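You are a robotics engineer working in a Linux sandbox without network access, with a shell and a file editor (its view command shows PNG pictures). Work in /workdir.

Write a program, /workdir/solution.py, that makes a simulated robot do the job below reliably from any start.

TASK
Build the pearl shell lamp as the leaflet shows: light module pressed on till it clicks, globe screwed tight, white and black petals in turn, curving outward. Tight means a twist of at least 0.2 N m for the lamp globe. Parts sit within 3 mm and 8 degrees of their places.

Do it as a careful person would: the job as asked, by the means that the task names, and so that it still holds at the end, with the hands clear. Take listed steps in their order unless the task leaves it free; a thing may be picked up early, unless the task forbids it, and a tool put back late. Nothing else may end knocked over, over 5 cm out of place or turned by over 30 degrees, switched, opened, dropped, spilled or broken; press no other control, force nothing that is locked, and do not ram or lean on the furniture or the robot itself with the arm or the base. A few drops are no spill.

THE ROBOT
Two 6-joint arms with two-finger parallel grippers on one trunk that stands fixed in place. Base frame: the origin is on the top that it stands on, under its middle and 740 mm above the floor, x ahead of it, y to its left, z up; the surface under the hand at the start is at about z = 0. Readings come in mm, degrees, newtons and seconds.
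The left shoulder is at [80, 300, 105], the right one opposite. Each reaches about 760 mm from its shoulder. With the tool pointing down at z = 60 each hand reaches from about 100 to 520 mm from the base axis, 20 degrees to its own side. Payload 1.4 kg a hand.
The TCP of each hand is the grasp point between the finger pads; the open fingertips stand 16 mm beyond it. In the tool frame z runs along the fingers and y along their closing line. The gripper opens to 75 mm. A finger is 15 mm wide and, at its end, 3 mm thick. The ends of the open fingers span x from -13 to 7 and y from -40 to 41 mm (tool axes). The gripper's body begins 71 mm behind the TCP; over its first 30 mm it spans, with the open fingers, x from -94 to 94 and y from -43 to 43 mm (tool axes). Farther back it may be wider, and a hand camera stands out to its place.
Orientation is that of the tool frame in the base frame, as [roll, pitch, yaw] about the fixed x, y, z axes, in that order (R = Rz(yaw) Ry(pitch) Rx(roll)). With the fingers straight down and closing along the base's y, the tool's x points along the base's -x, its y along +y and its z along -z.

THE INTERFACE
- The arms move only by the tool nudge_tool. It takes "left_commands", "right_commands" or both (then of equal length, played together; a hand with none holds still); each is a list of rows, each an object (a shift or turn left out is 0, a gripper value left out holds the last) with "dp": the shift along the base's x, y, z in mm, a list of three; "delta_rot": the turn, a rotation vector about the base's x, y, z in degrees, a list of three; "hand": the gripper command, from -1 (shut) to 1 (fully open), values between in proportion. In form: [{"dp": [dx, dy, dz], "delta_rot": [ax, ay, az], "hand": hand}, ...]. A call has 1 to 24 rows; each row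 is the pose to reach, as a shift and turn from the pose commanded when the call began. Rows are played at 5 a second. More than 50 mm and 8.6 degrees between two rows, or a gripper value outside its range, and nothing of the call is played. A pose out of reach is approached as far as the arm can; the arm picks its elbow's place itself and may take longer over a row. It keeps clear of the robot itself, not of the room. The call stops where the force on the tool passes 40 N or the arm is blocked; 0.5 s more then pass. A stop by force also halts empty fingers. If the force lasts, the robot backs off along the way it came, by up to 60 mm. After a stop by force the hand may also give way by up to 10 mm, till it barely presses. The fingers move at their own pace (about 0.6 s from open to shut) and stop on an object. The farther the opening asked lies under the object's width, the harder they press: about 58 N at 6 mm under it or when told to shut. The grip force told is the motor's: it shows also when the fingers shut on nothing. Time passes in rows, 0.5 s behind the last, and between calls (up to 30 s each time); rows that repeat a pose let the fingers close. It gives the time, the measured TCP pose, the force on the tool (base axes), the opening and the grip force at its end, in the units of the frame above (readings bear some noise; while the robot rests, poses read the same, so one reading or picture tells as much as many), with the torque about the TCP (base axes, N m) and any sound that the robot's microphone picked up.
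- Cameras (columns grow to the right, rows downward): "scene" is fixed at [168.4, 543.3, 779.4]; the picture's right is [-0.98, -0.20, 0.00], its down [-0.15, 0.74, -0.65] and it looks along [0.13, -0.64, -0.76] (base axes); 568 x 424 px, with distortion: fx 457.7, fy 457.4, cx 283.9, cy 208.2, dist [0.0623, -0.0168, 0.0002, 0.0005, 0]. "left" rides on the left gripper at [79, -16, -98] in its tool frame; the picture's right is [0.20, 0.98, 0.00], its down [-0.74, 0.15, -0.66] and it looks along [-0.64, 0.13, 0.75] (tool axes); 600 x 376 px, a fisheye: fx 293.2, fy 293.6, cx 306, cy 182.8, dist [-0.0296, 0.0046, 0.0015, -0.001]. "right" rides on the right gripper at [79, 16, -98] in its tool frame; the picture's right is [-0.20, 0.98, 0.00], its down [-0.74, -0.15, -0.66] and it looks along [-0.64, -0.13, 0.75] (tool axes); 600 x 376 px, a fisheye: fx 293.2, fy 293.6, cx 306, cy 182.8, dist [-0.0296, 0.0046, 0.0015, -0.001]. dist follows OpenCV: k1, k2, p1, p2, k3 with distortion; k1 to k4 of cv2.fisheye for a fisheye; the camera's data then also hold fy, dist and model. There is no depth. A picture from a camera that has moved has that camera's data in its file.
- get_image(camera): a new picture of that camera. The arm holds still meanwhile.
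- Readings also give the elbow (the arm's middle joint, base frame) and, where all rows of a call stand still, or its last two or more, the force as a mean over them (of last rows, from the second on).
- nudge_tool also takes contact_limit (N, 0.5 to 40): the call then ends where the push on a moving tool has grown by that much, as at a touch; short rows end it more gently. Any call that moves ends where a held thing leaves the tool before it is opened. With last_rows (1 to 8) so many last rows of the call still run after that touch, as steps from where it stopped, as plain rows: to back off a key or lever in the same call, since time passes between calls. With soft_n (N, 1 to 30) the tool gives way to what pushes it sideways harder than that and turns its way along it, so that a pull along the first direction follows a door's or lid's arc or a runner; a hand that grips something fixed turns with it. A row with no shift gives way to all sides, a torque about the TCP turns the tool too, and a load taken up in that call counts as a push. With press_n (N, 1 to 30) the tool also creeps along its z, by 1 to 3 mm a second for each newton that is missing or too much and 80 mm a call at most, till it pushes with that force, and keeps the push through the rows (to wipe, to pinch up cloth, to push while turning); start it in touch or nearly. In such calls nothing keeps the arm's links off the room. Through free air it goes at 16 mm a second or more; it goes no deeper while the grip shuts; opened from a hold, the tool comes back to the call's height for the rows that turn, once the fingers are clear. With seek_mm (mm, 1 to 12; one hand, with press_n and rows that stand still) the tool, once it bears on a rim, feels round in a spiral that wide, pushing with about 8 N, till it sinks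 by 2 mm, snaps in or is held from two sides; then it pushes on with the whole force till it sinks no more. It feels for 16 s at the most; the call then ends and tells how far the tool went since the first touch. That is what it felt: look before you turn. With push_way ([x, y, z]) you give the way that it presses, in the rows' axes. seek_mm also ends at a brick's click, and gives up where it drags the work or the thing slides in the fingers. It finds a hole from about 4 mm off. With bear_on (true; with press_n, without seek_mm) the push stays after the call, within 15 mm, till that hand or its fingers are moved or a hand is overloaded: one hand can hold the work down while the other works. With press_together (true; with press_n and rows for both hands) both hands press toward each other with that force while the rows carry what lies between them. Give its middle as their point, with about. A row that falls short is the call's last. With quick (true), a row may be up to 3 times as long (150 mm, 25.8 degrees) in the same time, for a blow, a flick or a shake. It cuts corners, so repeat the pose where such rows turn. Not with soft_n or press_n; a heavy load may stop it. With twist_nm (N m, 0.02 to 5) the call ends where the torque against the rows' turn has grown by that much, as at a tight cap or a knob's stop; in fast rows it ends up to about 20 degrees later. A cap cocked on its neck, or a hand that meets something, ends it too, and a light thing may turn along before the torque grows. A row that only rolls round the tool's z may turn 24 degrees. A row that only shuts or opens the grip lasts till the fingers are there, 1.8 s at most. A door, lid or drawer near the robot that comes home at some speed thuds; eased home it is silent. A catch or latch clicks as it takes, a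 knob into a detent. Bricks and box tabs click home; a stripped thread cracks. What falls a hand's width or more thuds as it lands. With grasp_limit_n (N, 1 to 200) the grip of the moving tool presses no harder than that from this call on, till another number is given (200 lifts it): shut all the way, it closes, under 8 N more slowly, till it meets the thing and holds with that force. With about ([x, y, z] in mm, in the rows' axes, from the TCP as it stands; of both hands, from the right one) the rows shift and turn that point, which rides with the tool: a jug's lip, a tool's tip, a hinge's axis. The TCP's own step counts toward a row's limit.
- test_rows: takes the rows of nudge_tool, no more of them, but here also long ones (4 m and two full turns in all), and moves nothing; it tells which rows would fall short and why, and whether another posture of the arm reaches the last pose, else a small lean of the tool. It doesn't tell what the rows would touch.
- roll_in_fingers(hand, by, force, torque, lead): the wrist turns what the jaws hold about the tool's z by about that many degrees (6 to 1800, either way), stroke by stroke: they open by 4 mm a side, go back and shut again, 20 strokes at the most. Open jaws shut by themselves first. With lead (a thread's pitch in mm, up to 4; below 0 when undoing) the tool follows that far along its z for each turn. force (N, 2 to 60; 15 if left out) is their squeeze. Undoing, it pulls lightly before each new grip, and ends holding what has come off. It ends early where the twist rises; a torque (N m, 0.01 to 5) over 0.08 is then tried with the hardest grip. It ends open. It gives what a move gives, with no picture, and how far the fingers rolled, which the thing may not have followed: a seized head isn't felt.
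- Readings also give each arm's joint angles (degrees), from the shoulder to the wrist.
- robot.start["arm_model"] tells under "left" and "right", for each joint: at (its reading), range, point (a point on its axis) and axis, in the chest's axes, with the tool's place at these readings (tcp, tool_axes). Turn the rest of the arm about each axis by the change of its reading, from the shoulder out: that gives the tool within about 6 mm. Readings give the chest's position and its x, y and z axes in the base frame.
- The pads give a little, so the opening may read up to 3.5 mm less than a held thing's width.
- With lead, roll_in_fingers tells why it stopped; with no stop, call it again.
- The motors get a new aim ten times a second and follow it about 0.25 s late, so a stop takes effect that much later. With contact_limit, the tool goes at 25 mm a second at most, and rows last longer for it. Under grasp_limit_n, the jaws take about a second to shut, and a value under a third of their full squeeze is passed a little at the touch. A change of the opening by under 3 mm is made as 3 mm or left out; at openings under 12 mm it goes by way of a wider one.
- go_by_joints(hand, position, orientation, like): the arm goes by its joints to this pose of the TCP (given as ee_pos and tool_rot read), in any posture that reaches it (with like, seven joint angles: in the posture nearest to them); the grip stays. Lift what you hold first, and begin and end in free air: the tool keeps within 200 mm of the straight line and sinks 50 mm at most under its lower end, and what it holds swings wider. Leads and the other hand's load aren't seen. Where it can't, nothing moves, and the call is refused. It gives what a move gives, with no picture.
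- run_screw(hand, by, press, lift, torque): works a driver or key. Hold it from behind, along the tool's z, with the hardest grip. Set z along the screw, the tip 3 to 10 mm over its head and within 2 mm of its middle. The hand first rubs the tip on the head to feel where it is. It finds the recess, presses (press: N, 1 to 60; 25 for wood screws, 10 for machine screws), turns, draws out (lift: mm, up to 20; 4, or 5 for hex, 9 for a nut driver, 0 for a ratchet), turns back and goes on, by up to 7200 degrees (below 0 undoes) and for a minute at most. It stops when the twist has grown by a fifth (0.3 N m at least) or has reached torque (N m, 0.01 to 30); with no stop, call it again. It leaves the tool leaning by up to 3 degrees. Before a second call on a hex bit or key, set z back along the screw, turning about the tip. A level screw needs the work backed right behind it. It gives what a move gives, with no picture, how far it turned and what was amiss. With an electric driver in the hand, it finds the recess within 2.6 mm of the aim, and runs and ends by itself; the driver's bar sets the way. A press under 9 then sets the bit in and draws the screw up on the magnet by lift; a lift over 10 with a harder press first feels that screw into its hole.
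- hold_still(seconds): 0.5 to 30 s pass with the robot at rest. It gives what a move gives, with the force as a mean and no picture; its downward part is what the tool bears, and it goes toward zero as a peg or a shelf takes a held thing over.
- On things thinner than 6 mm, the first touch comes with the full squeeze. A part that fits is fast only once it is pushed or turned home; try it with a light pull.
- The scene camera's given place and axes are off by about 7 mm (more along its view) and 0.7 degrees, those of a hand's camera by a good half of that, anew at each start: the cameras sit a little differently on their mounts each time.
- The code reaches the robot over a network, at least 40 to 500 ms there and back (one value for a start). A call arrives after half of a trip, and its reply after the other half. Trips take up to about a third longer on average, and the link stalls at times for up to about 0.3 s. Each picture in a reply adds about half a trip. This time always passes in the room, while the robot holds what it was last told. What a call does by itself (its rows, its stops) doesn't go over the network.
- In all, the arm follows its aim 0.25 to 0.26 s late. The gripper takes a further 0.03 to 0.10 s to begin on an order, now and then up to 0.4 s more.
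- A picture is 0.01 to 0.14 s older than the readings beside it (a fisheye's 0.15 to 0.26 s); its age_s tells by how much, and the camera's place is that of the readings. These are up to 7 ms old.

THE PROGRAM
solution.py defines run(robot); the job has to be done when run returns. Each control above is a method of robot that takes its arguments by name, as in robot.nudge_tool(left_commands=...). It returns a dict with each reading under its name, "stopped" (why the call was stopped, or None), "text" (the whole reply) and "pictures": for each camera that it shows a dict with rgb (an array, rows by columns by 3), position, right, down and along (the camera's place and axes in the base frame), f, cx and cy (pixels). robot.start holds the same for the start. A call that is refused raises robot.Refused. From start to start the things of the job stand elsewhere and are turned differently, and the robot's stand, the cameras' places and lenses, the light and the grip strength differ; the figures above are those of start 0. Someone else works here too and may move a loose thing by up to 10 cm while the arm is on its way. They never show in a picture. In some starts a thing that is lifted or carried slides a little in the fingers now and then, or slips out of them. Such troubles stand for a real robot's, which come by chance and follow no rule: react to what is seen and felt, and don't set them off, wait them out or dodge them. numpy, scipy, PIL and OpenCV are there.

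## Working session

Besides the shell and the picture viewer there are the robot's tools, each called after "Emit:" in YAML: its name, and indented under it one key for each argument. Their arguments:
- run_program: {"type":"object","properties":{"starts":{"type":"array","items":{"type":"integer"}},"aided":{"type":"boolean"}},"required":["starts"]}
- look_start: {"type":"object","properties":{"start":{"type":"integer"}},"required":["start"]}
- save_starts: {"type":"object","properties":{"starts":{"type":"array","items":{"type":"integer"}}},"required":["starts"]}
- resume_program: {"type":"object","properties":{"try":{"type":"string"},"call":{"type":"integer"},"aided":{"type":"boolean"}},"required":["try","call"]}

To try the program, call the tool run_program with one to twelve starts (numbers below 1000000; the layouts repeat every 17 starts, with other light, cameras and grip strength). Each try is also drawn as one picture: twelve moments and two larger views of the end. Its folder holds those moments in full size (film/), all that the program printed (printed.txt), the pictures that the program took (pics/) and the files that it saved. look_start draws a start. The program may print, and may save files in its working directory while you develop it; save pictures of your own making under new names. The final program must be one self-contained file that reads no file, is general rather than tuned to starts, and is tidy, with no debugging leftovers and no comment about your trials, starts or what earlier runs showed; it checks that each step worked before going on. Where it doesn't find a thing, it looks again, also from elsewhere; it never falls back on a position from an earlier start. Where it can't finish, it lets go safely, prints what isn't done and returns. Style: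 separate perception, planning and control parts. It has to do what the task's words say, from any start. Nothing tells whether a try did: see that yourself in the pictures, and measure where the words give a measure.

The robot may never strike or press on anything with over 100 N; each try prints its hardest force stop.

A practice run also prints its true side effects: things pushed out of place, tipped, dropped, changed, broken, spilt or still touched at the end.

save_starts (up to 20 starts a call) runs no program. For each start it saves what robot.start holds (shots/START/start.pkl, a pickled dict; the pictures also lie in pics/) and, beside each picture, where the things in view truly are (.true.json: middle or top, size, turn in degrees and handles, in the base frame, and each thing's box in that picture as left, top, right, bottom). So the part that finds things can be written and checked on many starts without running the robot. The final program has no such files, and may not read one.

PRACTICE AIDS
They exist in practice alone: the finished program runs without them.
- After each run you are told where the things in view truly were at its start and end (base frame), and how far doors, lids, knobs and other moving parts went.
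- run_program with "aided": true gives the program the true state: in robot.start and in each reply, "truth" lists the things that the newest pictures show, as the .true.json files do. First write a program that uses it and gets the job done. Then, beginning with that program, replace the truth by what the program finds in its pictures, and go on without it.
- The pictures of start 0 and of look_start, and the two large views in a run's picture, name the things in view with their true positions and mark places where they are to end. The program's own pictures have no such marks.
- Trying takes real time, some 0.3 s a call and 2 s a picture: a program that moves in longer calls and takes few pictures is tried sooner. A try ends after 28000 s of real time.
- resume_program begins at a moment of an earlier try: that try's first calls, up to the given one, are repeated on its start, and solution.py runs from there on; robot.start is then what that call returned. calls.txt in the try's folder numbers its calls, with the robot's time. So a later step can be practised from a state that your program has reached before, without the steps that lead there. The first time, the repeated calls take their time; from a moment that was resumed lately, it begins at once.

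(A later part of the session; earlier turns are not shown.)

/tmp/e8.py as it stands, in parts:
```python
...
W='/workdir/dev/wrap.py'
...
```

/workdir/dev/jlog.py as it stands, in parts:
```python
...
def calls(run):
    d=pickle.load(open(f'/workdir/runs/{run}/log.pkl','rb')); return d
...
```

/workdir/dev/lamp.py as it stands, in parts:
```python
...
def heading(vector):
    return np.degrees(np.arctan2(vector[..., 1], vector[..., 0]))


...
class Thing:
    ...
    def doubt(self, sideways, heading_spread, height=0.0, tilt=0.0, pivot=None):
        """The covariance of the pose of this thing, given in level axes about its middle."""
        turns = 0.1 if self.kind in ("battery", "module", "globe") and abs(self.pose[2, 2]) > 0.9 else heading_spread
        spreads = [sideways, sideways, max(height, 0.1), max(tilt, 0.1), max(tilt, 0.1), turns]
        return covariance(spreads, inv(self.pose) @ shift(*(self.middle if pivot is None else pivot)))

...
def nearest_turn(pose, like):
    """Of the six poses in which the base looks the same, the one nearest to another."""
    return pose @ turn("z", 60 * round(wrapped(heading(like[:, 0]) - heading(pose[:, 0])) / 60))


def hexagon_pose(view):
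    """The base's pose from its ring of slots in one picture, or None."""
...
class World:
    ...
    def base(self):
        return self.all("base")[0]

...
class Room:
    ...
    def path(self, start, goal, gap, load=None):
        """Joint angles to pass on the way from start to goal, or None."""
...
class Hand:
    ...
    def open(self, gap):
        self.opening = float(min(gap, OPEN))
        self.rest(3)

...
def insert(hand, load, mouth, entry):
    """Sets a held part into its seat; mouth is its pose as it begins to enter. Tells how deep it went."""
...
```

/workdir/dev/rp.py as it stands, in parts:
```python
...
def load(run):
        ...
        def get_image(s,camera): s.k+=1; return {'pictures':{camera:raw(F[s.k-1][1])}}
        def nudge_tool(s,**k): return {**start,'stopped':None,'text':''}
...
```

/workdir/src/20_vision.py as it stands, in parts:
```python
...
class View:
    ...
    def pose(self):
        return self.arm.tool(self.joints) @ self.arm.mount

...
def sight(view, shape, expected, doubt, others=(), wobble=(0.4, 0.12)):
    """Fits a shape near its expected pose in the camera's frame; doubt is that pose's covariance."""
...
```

View /workdir/runs/065_start504/film.png

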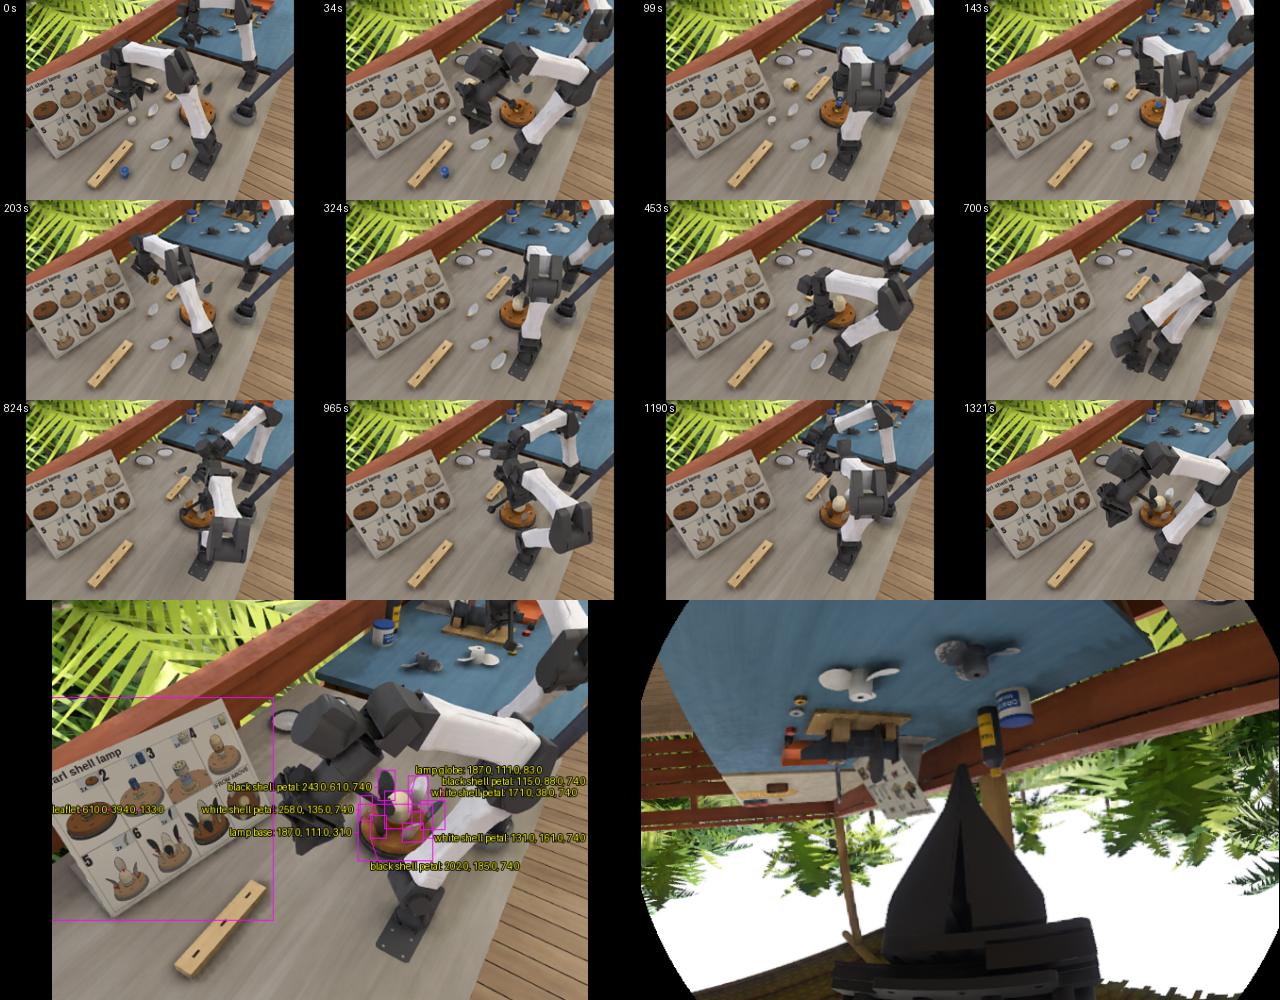

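```bash
cd /workdir; cat dev/rp.py; ls runs/065_start504/pics | wc -l; cat runs/065_start504/pics/030_*.json | head -c 700; echo; python3 - <<'EOF'
L=[l.split() for l in open('/workdir/runs/065_start504/calls.txt')]
t0=0; out=[]; p=0
for l in L:
    n,t,name=int(l[0]),float(l[1]),l[3]
    if name=='get_image': p+=1; out.append(f'<P{p}@{n}:{t:.0f}s>')
    else: out.append(f'{t-t0:.1f}')
    t0=t
    if n>300: break
print(' '.join(out))
EOF
```

```text
"""rp.py: rebuilds the survey of a self-contained run from its pics (needs save_starts of that start). job,pic=load('057_start302')"""
from ev import *
def load(run):
    d=f'/workdir/runs/{run}'; n=run.split('start')[1]; start=pickle.load(open(f'/workdir/shots/{n}/start.pkl','rb'))
    F=sorted((int(os.path.basename(f).split('_')[0]),f) for f in glob.glob(d+'/pics/*.png') if not os.path.basename(f).startswith('000'))
    def raw(f):
        p=json.load(open(f[:-4]+'.json')); p['rgb']=cv2.imread(f)[...,::-1].copy(); return p
    class Fake:
        Refused=ValueError; k=0
        def get_image(s,camera): s.k+=1; return {'pictures':{camera:raw(F[s.k-1][1])}}
        def nudge_tool(s,**k): return {**start,'stopped':None,'text':''}
    R=Fake(); R.start=start; c=f'{d}/job.pkl'
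    if os.path.exists(c): job=pickle.load(open(c,'rb'))
    else: job=Job(R); job.survey(); pickle.dump(strip(job),open(c,'wb'))
    def pic(k,gap=75):
        f=dict(F)[k]; p=raw(f); v=View(job.world.arms['left' if 'left' in f else 'right'],p,gap); v.raw=p['rgb']; v.mask_fingers(); v.even_light(); return v
    return job,pic
456

3.2 <P1@2:3s> 1.7 <P2@4:5s> 1.7 <P3@6:7s> 2.5 <P4@8:10s> 1.7 <P5@10:11s> 1.9 <P6@12:13s> 3.1 <P7@14:16s> 2.5 <P8@16:19s> 2.9 <P9@18:22s> 3.2 <P10@20:25s> 3.1 3.5 <P11@23:32s> 1.9 <P12@25:34s> 1.7 <P13@27:36s> 2.5 <P14@29:38s> 1.7 <P15@31:40s> 1.9 <P16@33:42s> 3.1 <P17@35:46s> 2.5 <P18@37:48s> 2.9 <P19@39:51s> 3.1 <P20@41:54s> 3.1 22.7 1.4 <P21@45:82s> 1.9 <P22@47:84s> 2.7 2.8 1.0 2.3 <P23@52:93s> 3.7 1.1 1.4 <P24@56:99s> 1.5 2.0 1.4 1.7 1.4 1.6 2.7 1.8 1.8 1.6 1.4 1.9 2.2 <P25@70:122s> 3.7 1.5 <P26@73:127s> 1.9 <P27@75:129s> 2.6 2.7 1.0 2.2 <P28@80:138s> 4.9 1.0 1.4 <P29@84:145s> 1.5 2.1 1.4 1.6 1.6 1.6 1.7 2.2 1.8 1.7 1.6 1.6 1.4 2.3 2.2 <P30@100:172s> 4.0 1.5 <P31@103:177s> 1.7 1.8 2.0 1.4 1.7 1.6 3.8 1.4 <P32@112:193s> 1.9 <P33@114:195s> 2.7 2.6 1.0 2.3 <P34@119:204s> 3.2 1.4 <P35@122:208s> 3.7 1.4 <P36@125:214s> 1.9 1.4 2.4 2.9 1.0 1.4 2.2 0.8 <P37@134:228s> <P38@135:228s> 4.4 1.5 3.2 1.4 <P39@140:239s> 1.7 1.5 2.0 1.6 1.6 2.1 1.8 1.8 1.8 1.7 1.4 0.8 2.2 <P40@154:261s> 5.3 2.9 1.4 <P41@158:270s> 2.1 1.4 1.5 1.4 2.8 1.0 5.4 1.9 3.2 3.0 1.4 2.9 1.0 6.2 1.5 3.2 3.0 1.4 2.8 1.1 5.8 1.8 3.3 3.0 1.4 3.0 1.0 5.5 1.8 3.2 3.1 1.4 2.8 1.0 5.4 1.9 3.2 3.0 1.4 3.1 1.0 5.4 1.9 3.2 3.1 1.4 2.8 1.1 6.2 1.4 3.2 3.1 1.4 3.0 1.1 3.9 1.4 3.4 1.4 2.6 1.1 2.7 1.4 1.0 2.2 <P42@224:435s> 18.2 1.4 <P43@227:455s> 2.0 <P44@229:457s> 2.6 3.1 1.0 2.2 <P45@234:466s> 1.2 4.2 1.0 1.4 <P46@239:474s> 3.3 3.2 1.5 <P47@243:482s> 1.9 1.4 2.5 1.8 1.0 1.4 2.2 0.9 <P48@252:495s>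 3.7 4.9 3.2 5.5 1.2 <P49@258:514s> 5.1 1.5 <P50@261:520s> 1.8 1.4 <P51@264:524s> 1.2 1.0 2.2 2.2 1.3 <P52@270:532s> 1.5 <P53@272:533s> 1.5 <P54@274:535s> 2.1 <P55@276:537s> 1.2 1.4 <P56@279:540s> 2.3 <P57@281:542s> 2.9 <P58@283:545s> 1.1 1.6 <P59@286:548s> 1.1 1.6 <P60@289:551s> 3.0 <P61@291:554s> 1.4 1.9 2.2 <P62@295:560s> 7.5 3.5 3.4 1.4 <P63@300:576s> 1.9cat: 'runs/065_start504/pics/030_*.json': No such file or directory
```

Emit:
save_starts:
  starts: [504]

```text
shots/504: start.pkl, pics/000_scene.true.json, pics/000_right.true.json, pics/000_left.true.json
```

```bash
cd /workdir; cat > dev/t6.py <<'EOF'
from rp import *
job,pic=load('065_start504'); W=job.world
F=sorted((int(os.path.basename(f).split('_')[0]),f) for f in glob.glob('/workdir/runs/065_start504/pics/*.png') if not os.path.basename(f).startswith('000'))
calls=[(int(l.split()[0]),float(l.split()[1])) for l in open('/workdir/runs/065_start504/calls.txt') if 'get_image' in l]
print(len(F),len(calls),F[:3])
for i,((k,f),(n,t)) in enumerate(zip(F,calls)):
    if i<20: continue
    v=pic(k,20); p=hexagon_pose(v)
    if p is None: continue
    s=sight(v,W.base.shape,inv(v.pose)@nearest_turn(p,W.base.pose),W.base.doubt(3,2,2,1))
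    if s.marks>=3: P=v.pose@s.pose; print(i+1,k,n,'%.0fs'%t,v.arm.side[0],P[:2,3],'%.0f'%heading(P[:,0]),end=' | ')
EOF
dev/py t6.py
```

```text
225 225 [(2, '/workdir/runs/065_start504/pics/002_left.png'), (5, '/workdir/runs/065_start504/pics/005_left.png'), (7, '/workdir/runs/065_start504/pics/007_left.png')]
24 70 56 99s l [192.52 102.7 ] 133 | 25 87 70 122s l [191.49 102.95] 133 | 29 104 84 145s l [191.23 102.53] 133 | 30 123 100 172s l [191.93 103.7 ] 133 | 31 126 103 177s l [191.84 103.84] 133 | 38 163 135 228s r [194.73 105.59] 133 | 39 168 140 239s r [191.42 102.39] 133 | 40 184 154 261s r [187.47 109.73] 138 | 41 189 158 270s l [188.34 112.04] 138 | 42 263 224 435s l [188.2  111.69] 138 | 49 300 258 514s l [188.03 108.93] 138 | 50 303 261 520s l [188.28 109.18] 138 | 51 306 264 524s l [188.15 109.18] 138 | 52 312 270 532s l [187.15 108.22] 138 | 53 314 272 533s l [186.82 107.87] 138 | 54 317 274 535s l [186.88 107.81] 138 | 55 319 276 537s l [186.82 107.85] 138 | 56 322 279 540s l [187.34 108.44] 138 | 57 324 281 542s l [186.73 107.83] 138 | 58 326 283 545s l [186.6  107.72] 138 | 59 329 286 548s l [186.56 107.71] 138 | 60 332 289 551s l [186.44 107.61] 138 | 61 334 291 554s l [186.53 107.73] 138 | 62 338 295 560s l [186.75 108.13] 138 | 72 385 339 645s l [188.82 110.69] 138 | 73 387 341 646s l [188.77 110.53] 138 | 74 389 343 649s l [189.29 110.45] 139 | 75 392 346 651s l [188.96 110.44] 138 | 76 394 348 654s l [189.12 110.62] 139 | 77 396 350 657s l [189.24 110.56] 139 | 78 399 353 659s l [189.26 110.56] 139 | 79 402 356 662s l [189.04 110.68] 139 | 80 406 359 665s l [189.01 110.64] 139 | 81 409 362 668s l [189.04 110.68] 139 | 82 411 364 671s l [188.94 110.63] 139 | 83 413 366 673s l [189.01 110.64] 139 | 84 417 370 679s l [189.13 110.66] 139 | 96 477 427 792s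 r [191.41 112.92] 138 | 97 479 429 794s r [190.76 112.6 ] 139 | 99 484 434 799s r [191.14 112.94] 138 | 
```

```bash
cd /workdir; cat > solution.py <<'EOF'
import sys; sys.path.insert(0,'/workdir/dev'); import sub
def run(robot):
    print(robot.start['text'][:900])
EOF
sed -n 138,156p runs/065_start504/calls.txt; grep -n -A3 "insert" runs/064_start453/out.txt | cut -c1-250 | tail -4; python3 - <<'EOF'
L=[l.split() for l in open('/workdir/runs/064_start453/calls.txt')]
t0=0; out=[]; p=0
for l in L:
    n,t,name=int(l[0]),float(l[1]),l[3]
    if 125<n<175: out.append(f'<@{n}>' if name=='get_image' else f'{t-t0:.1f}')
    t0=t
print(' '.join(out))
EOF
```

```text
138 237.0 s nudge_tool
139 238.4 s nudge_tool
140 238.6 s get_image
141 240.3 s nudge_tool
142 241.8 s nudge_tool
143 243.8 s nudge_tool
144 245.4 s nudge_tool
145 247.0 s nudge_tool
146 249.1 s nudge_tool
147 250.9 s nudge_tool
148 252.7 s nudge_tool
149 254.5 s nudge_tool
150 256.2 s nudge_tool
151 257.6 s nudge_tool
152 258.4 s nudge_tool
153 260.6 s nudge_tool
154 260.7 s get_image
155 266.0 s nudge_tool
156 268.9 s nudge_tool
40:[153 252s]   insert 29.5 [-2.8 0.9 4.9] [-2.9 1.1 7. ] [-2.2 0.9 -1. ] [-1.4 2. -4. ] [-0.5 2.7 -6.6] [-0.8 3.8 -9.9] [ -0.1 3.8 -16.1] [ 0. 3.9 -22. ] [ 0.1 3.6 -24.7] [ 0.4 3.6 -25.3] [ 0.2 3.5 -29.5] [0.8, -1.0, 1.7]
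41-[157 257s]   lamp True slots 2 seen 0.44 m 0.80 truth [190.0, 104.0, 31.0] tilt 0 err [1.4 0.7 0.7] dtilt 0.7
42-[157 257s]   fitted globe [ 0.6 -0.8 -0.9 -1.1 -1. 0. ] seen 1.00 m 0.53 truth [190.0, 104.0, 92.0] tilt 0 err [2.2 0.8 0. ] dtilt 0.0
43-[157 257s] SCREW
<@126> 1.8 1.4 2.4 2.5 1.0 1.4 2.1 0.8 <@135> <@136> 4.2 1.9 3.2 1.3 <@141> 1.7 1.3 1.4 2.0 1.4 1.5 2.0 1.8 1.7 1.8 1.8 1.6 1.3 1.4 2.2 <@157> 5.3 2.8 1.4 <@161> 2.0 1.4 2.8 0.9 5.6 1.8 3.4 3.0 1.3 2.8 1.0 5.3 1.8
```

Emit:
resume_program:
  try: "065_start504"
  call: 152
  aided: true

```text
start 504: the program ran to its end; ended at 258 s after 0 calls; force stops 1, the hardest at 110 N; side effects: lamp globe is still touched; picture: runs/067_start504/film.png
truly, at the start (base frame, mm): lamp base middle [190.0, 104.0, 31.0], turned 73.0 degrees; lamp battery middle [287.0, 531.0, 20.0], turned -104.0 degrees; white shell petal middle [247.0, 336.0, 10.0], turned 151.0 degrees; white shell petal middle [144.0, 367.0, 10.0], turned 174.0 degrees; white shell petal middle [386.0, 194.0, 10.0], turned 12.0 degrees; black shell petal middle [223.0, -112.0, 10.0], turned -176.0 degrees; black shell petal middle [428.0, -178.0, 10.0], turned -13.0 degrees; black shell petal middle [312.0, -147.0, 10.0], turned 43.0 degrees; light module middle [427.0, 304.0, 12.0], turned 167.0 degrees; lamp globe middle [491.0, 52.0, 29.0], turned -3.0 degrees; leaflet middle [610.0, 394.0, 133.0], turned -102.0 degrees; polished half shell middle [610.0, -300.0, 6.0], turned -20.0 degrees; polished half shell middle [670.0, -150.0, 6.0], turned -90.0 degrees
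truly, at the end (base frame, mm): lamp base middle [187.0, 111.0, 31.0], turned 78.0 degrees; lamp battery middle [186.0, 111.0, 60.0], turned -103.0 degrees; white shell petal middle [247.0, 336.0, 10.0], turned 151.0 degrees; white shell petal middle [144.0, 367.0, 10.0], turned 174.0 degrees; white shell petal middle [386.0, 194.0, 10.0], turned 12.0 degrees; black shell petal middle [223.0, -112.0, 10.0], turned -176.0 degrees; black shell petal middle [428.0, -178.0, 10.0], turned -13.0 degrees; black shell petal middle [312.0, -147.0, 10.0], turned 43.0 degrees; light module middle [187.0, 111.0, 74.0], turned -57.0 degrees; lamp globe middle [187.0, 111.0, 92.0], turned 171.0 degrees; leaflet middle [610.0, 394.0, 133.0], turned -102.0 degrees
time_s: 258.4
left_ee_pos: [219.4, 457.5, 281.0]
left_tool_rot: [179.9, 43.4, -135.7]
left_ft_force: [-0.6, 0.2, 0.4]
left_mean force: [-0.42, 0.64, 0.8]
left_moment: [-0.03, -0.02, -0.04]
left_finger_gap: 71.8
left_finger_force: 0.1
left_joint angles: [-44.7, -29.7, 0.0, 96.5, 69.8, 89.9, -0.3]
left_elbow: [-19.1, 221.9, 334.2]
right_ee_pos: [191.8, 90.3, 109.6]
right_tool_rot: [178.3, 13.8, -123.1]
right_ft_force: [-0.6, -2.0, -0.2]
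right_mean force: [14.55, 5.61, 31.46]
right_moment: [0.09, 0.01, -0.06]
right_finger_gap: 74.9
right_finger_force: 0.1
right_joint angles: [70.6, 28.2, 0.0, 72.0, 66.0, 91.6, 13.3]
right_elbow: [107.7, -163.0, 338.2]
right joints allow a turn about the tool's z of: [100.0, -130.0]
chest position: [0.1, 0.1, 105.2]
chest axes: [[1.0, 0.0, 0.0], [0.0, 1.0, 0.0], [0.0, 0.0, 1.0]]
stops so far: 1, the hardest at 110 N
stopped in row 1 (right hand): the force o
```

```bash
cd /workdir; cat > solution.py <<'EOF'
import sys; sys.path.insert(0,'/workdir/dev'); import sub
def run(robot):
    s=robot.start
    print(' | '.join(l for l in s['text'].splitlines() if not l.startswith(('left','chest'))))
    for c in ('right','scene'):
        r=robot.get_image(camera=c)
        print([(t['name'],t['centre'],t['tilt']) for t in r['truth'] if t['name'] in ('lamp base','lamp globe','light module')])
EOF
```

```text
(no output)
```

Emit:
resume_program:
  try: "065_start504"
  call: 151
  aided: true

```text
start 504: the program ran to its end; ended at 258 s after 2 calls; force stops 0; side effects: lamp globe is still touched; picture: runs/068_start504/film.png
truly, at the start (base frame, mm): lamp base middle [190.0, 104.0, 31.0], turned 73.0 degrees; lamp battery middle [287.0, 531.0, 20.0], turned -104.0 degrees; white shell petal middle [247.0, 336.0, 10.0], turned 151.0 degrees; white shell petal middle [144.0, 367.0, 10.0], turned 174.0 degrees; white shell petal middle [386.0, 194.0, 10.0], turned 12.0 degrees; black shell petal middle [223.0, -112.0, 10.0], turned -176.0 degrees; black shell petal middle [428.0, -178.0, 10.0], turned -13.0 degrees; black shell petal middle [312.0, -147.0, 10.0], turned 43.0 degrees; light module middle [427.0, 304.0, 12.0], turned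 167.0 degrees; lamp globe middle [491.0, 52.0, 29.0], turned -3.0 degrees; leaflet middle [610.0, 394.0, 133.0], turned -102.0 degrees; polished half shell middle [610.0, -300.0, 6.0], turned -20.0 degrees; polished half shell middle [670.0, -150.0, 6.0], turned -90.0 degrees
truly, at the end (base frame, mm): lamp base middle [190.0, 104.0, 31.0], turned 73.0 degrees; lamp battery middle [190.0, 103.0, 60.0], turned -114.0 degrees; white shell petal middle [247.0, 336.0, 10.0], turned 151.0 degrees; white shell petal middle [144.0, 367.0, 10.0], turned 174.0 degrees; white shell petal middle [386.0, 194.0, 10.0], turned 12.0 degrees; black shell petal middle [223.0, -112.0, 10.0], turned -176.0 degrees; black shell petal middle [428.0, -178.0, 10.0], turned -13.0 degrees; black shell petal middle [312.0, -147.0, 10.0], turned 43.0 degrees; light module middle [190.0, 104.0, 74.0], turned -62.0 degrees; lamp globe middle [188.0, 102.0, 94.0], turned 164.0 degrees; leaflet middle [610.0, 394.0, 133.0], turned -102.0 degrees
time_s: 257.6 | right_ee_pos: [191.9, 86.6, 107.8] | right_tool_rot: [179.0, 12.8, -122.2] | right_ft_force: [1.3, 2.1, 1.3] | right_mean force: [1.05, 2.01, 1.71] | right_moment: [-0.02, 0.03, -0.01] | right_finger_gap: 55.9 | right_finger_force: 25.7 | right_joint angles: [70.6, 28.4, 0.0, 72.0, 66.8, 91.9, 12.4] | right_elbow: [107.7, -163.0, 337.2] | right joints allow a turn about the tool's z of: [110.0, -130.0]
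[('lamp base', [190.0, 104.0, 31.0], 0), ('light module', [190.0, 104.0, 74.0], 0), ('lamp globe', [188.0, 102.0, 94.0], 2)]
[('lamp base', [190.0, 104.0, 31.0], 0), ('light module', [190.0, 104.0, 74.0], 0), ('lamp globe', [188.0, 102.0, 94.0], 2)]
```

```bash
cd /workdir; cat > dev/x69.py <<'EOF'
def show(robot,r,tag):
    t=robot.get_image(camera='right')['truth']
    print(tag,r['time_s'],r['right_ee_pos'],'F',r['right_ft_force'],r.get('right_mean force'),'gap',r['right_finger_gap'],r['right_finger_force'],r.get('heard'),str(r['stopped'])[:90],[(x['name'][5:9],x['centre'],x['tilt']) for x in t if x['name'] in ('lamp base','lamp globe')])
def go(robot,tag,n=3,dp=(0,0,0),hand=None,**k):
    row={'dp':list(dp),'delta_rot':[0,0,0]}
    if hand is not None: row['hand']=hand
    show(robot,robot.nudge_tool(right_commands=[row]*n,**k),tag)
EOF
cat > solution.py <<'EOF'
import sys; sys.path.insert(0,'/workdir/dev'); from x69 import *
def run(robot):
    go(robot,'open',hand=1)
EOF
```

```text
(no output)
```

Emit:
resume_program:
  try: "065_start504"
  call: 151
  aided: true

```text
start 504: the program ran to its end; ended at 259 s after 2 calls; force stops 1, the hardest at 110 N; side effects: lamp globe is still touched; picture: runs/069_start504/film.png
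truly, at the start (base frame, mm): lamp base middle [190.0, 104.0, 31.0], turned 73.0 degrees; lamp battery middle [287.0, 531.0, 20.0], turned -104.0 degrees; white shell petal middle [247.0, 336.0, 10.0], turned 151.0 degrees; white shell petal middle [144.0, 367.0, 10.0], turned 174.0 degrees; white shell petal middle [386.0, 194.0, 10.0], turned 12.0 degrees; black shell petal middle [223.0, -112.0, 10.0], turned -176.0 degrees; black shell petal middle [428.0, -178.0, 10.0], turned -13.0 degrees; black shell petal middle [312.0, -147.0, 10.0], turned 43.0 degrees; light module middle [427.0, 304.0, 12.0], turned 167.0 degrees; lamp globe middle [491.0, 52.0, 29.0], turned -3.0 degrees; leaflet middle [610.0, 394.0, 133.0], turned -102.0 degrees; polished half shell middle [610.0, -300.0, 6.0], turned -20.0 degrees; polished half shell middle [670.0, -150.0, 6.0], turned -90.0 degrees
truly, at the end (base frame, mm): lamp base middle [187.0, 111.0, 31.0], turned 78.0 degrees; white shell petal middle [247.0, 336.0, 10.0], turned 151.0 degrees; white shell petal middle [144.0, 367.0, 10.0], turned 174.0 degrees; white shell petal middle [386.0, 194.0, 10.0], turned 12.0 degrees; black shell petal middle [223.0, -112.0, 10.0], turned -176.0 degrees; black shell petal middle [428.0, -178.0, 10.0], turned -13.0 degrees; black shell petal middle [312.0, -147.0, 10.0], turned 43.0 degrees; lamp globe middle [187.0, 111.0, 92.0], turned 171.0 degrees; leaflet middle [610.0, 394.0, 133.0], turned -102.0 degrees
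open 258.4 [191.9, 90.6, 109.7] F [-1.3, -2.6, 0.1] [13.65, 5.19, 32.17] gap 74.9 0.0 None stopped in row 1 (right hand): the force on the tool passed its limit at 110 N (the readin [('base', [187.0, 111.0, 31.0], 0), ('glob', [187.0, 111.0, 92.0], 0)]
```

```bash
cd /workdir; cat solution.py; cat dev/x69.py; ls runs | tail -5
```

```text
import sys; sys.path.insert(0,'/workdir/dev'); from x69 import *
def run(robot):
    go(robot,'open',hand=1)
def show(robot,r,tag):
    t=robot.get_image(camera='right')['truth']
    print(tag,r['time_s'],r['right_ee_pos'],'F',r['right_ft_force'],r.get('right_mean force'),'gap',r['right_finger_gap'],r['right_finger_force'],r.get('heard'),str(r['stopped'])[:90],[(x['name'][5:9],x['centre'],x['tilt']) for x in t if x['name'] in ('lamp base','lamp globe')])
def go(robot,tag,n=3,dp=(0,0,0),hand=None,**k):
    row={'dp':list(dp),'delta_rot':[0,0,0]}
    if hand is not None: row['hand']=hand
    show(robot,robot.nudge_tool(right_commands=[row]*n,**k),tag)
065_start510
065_start511
067_start504
068_start504
069_start504
```

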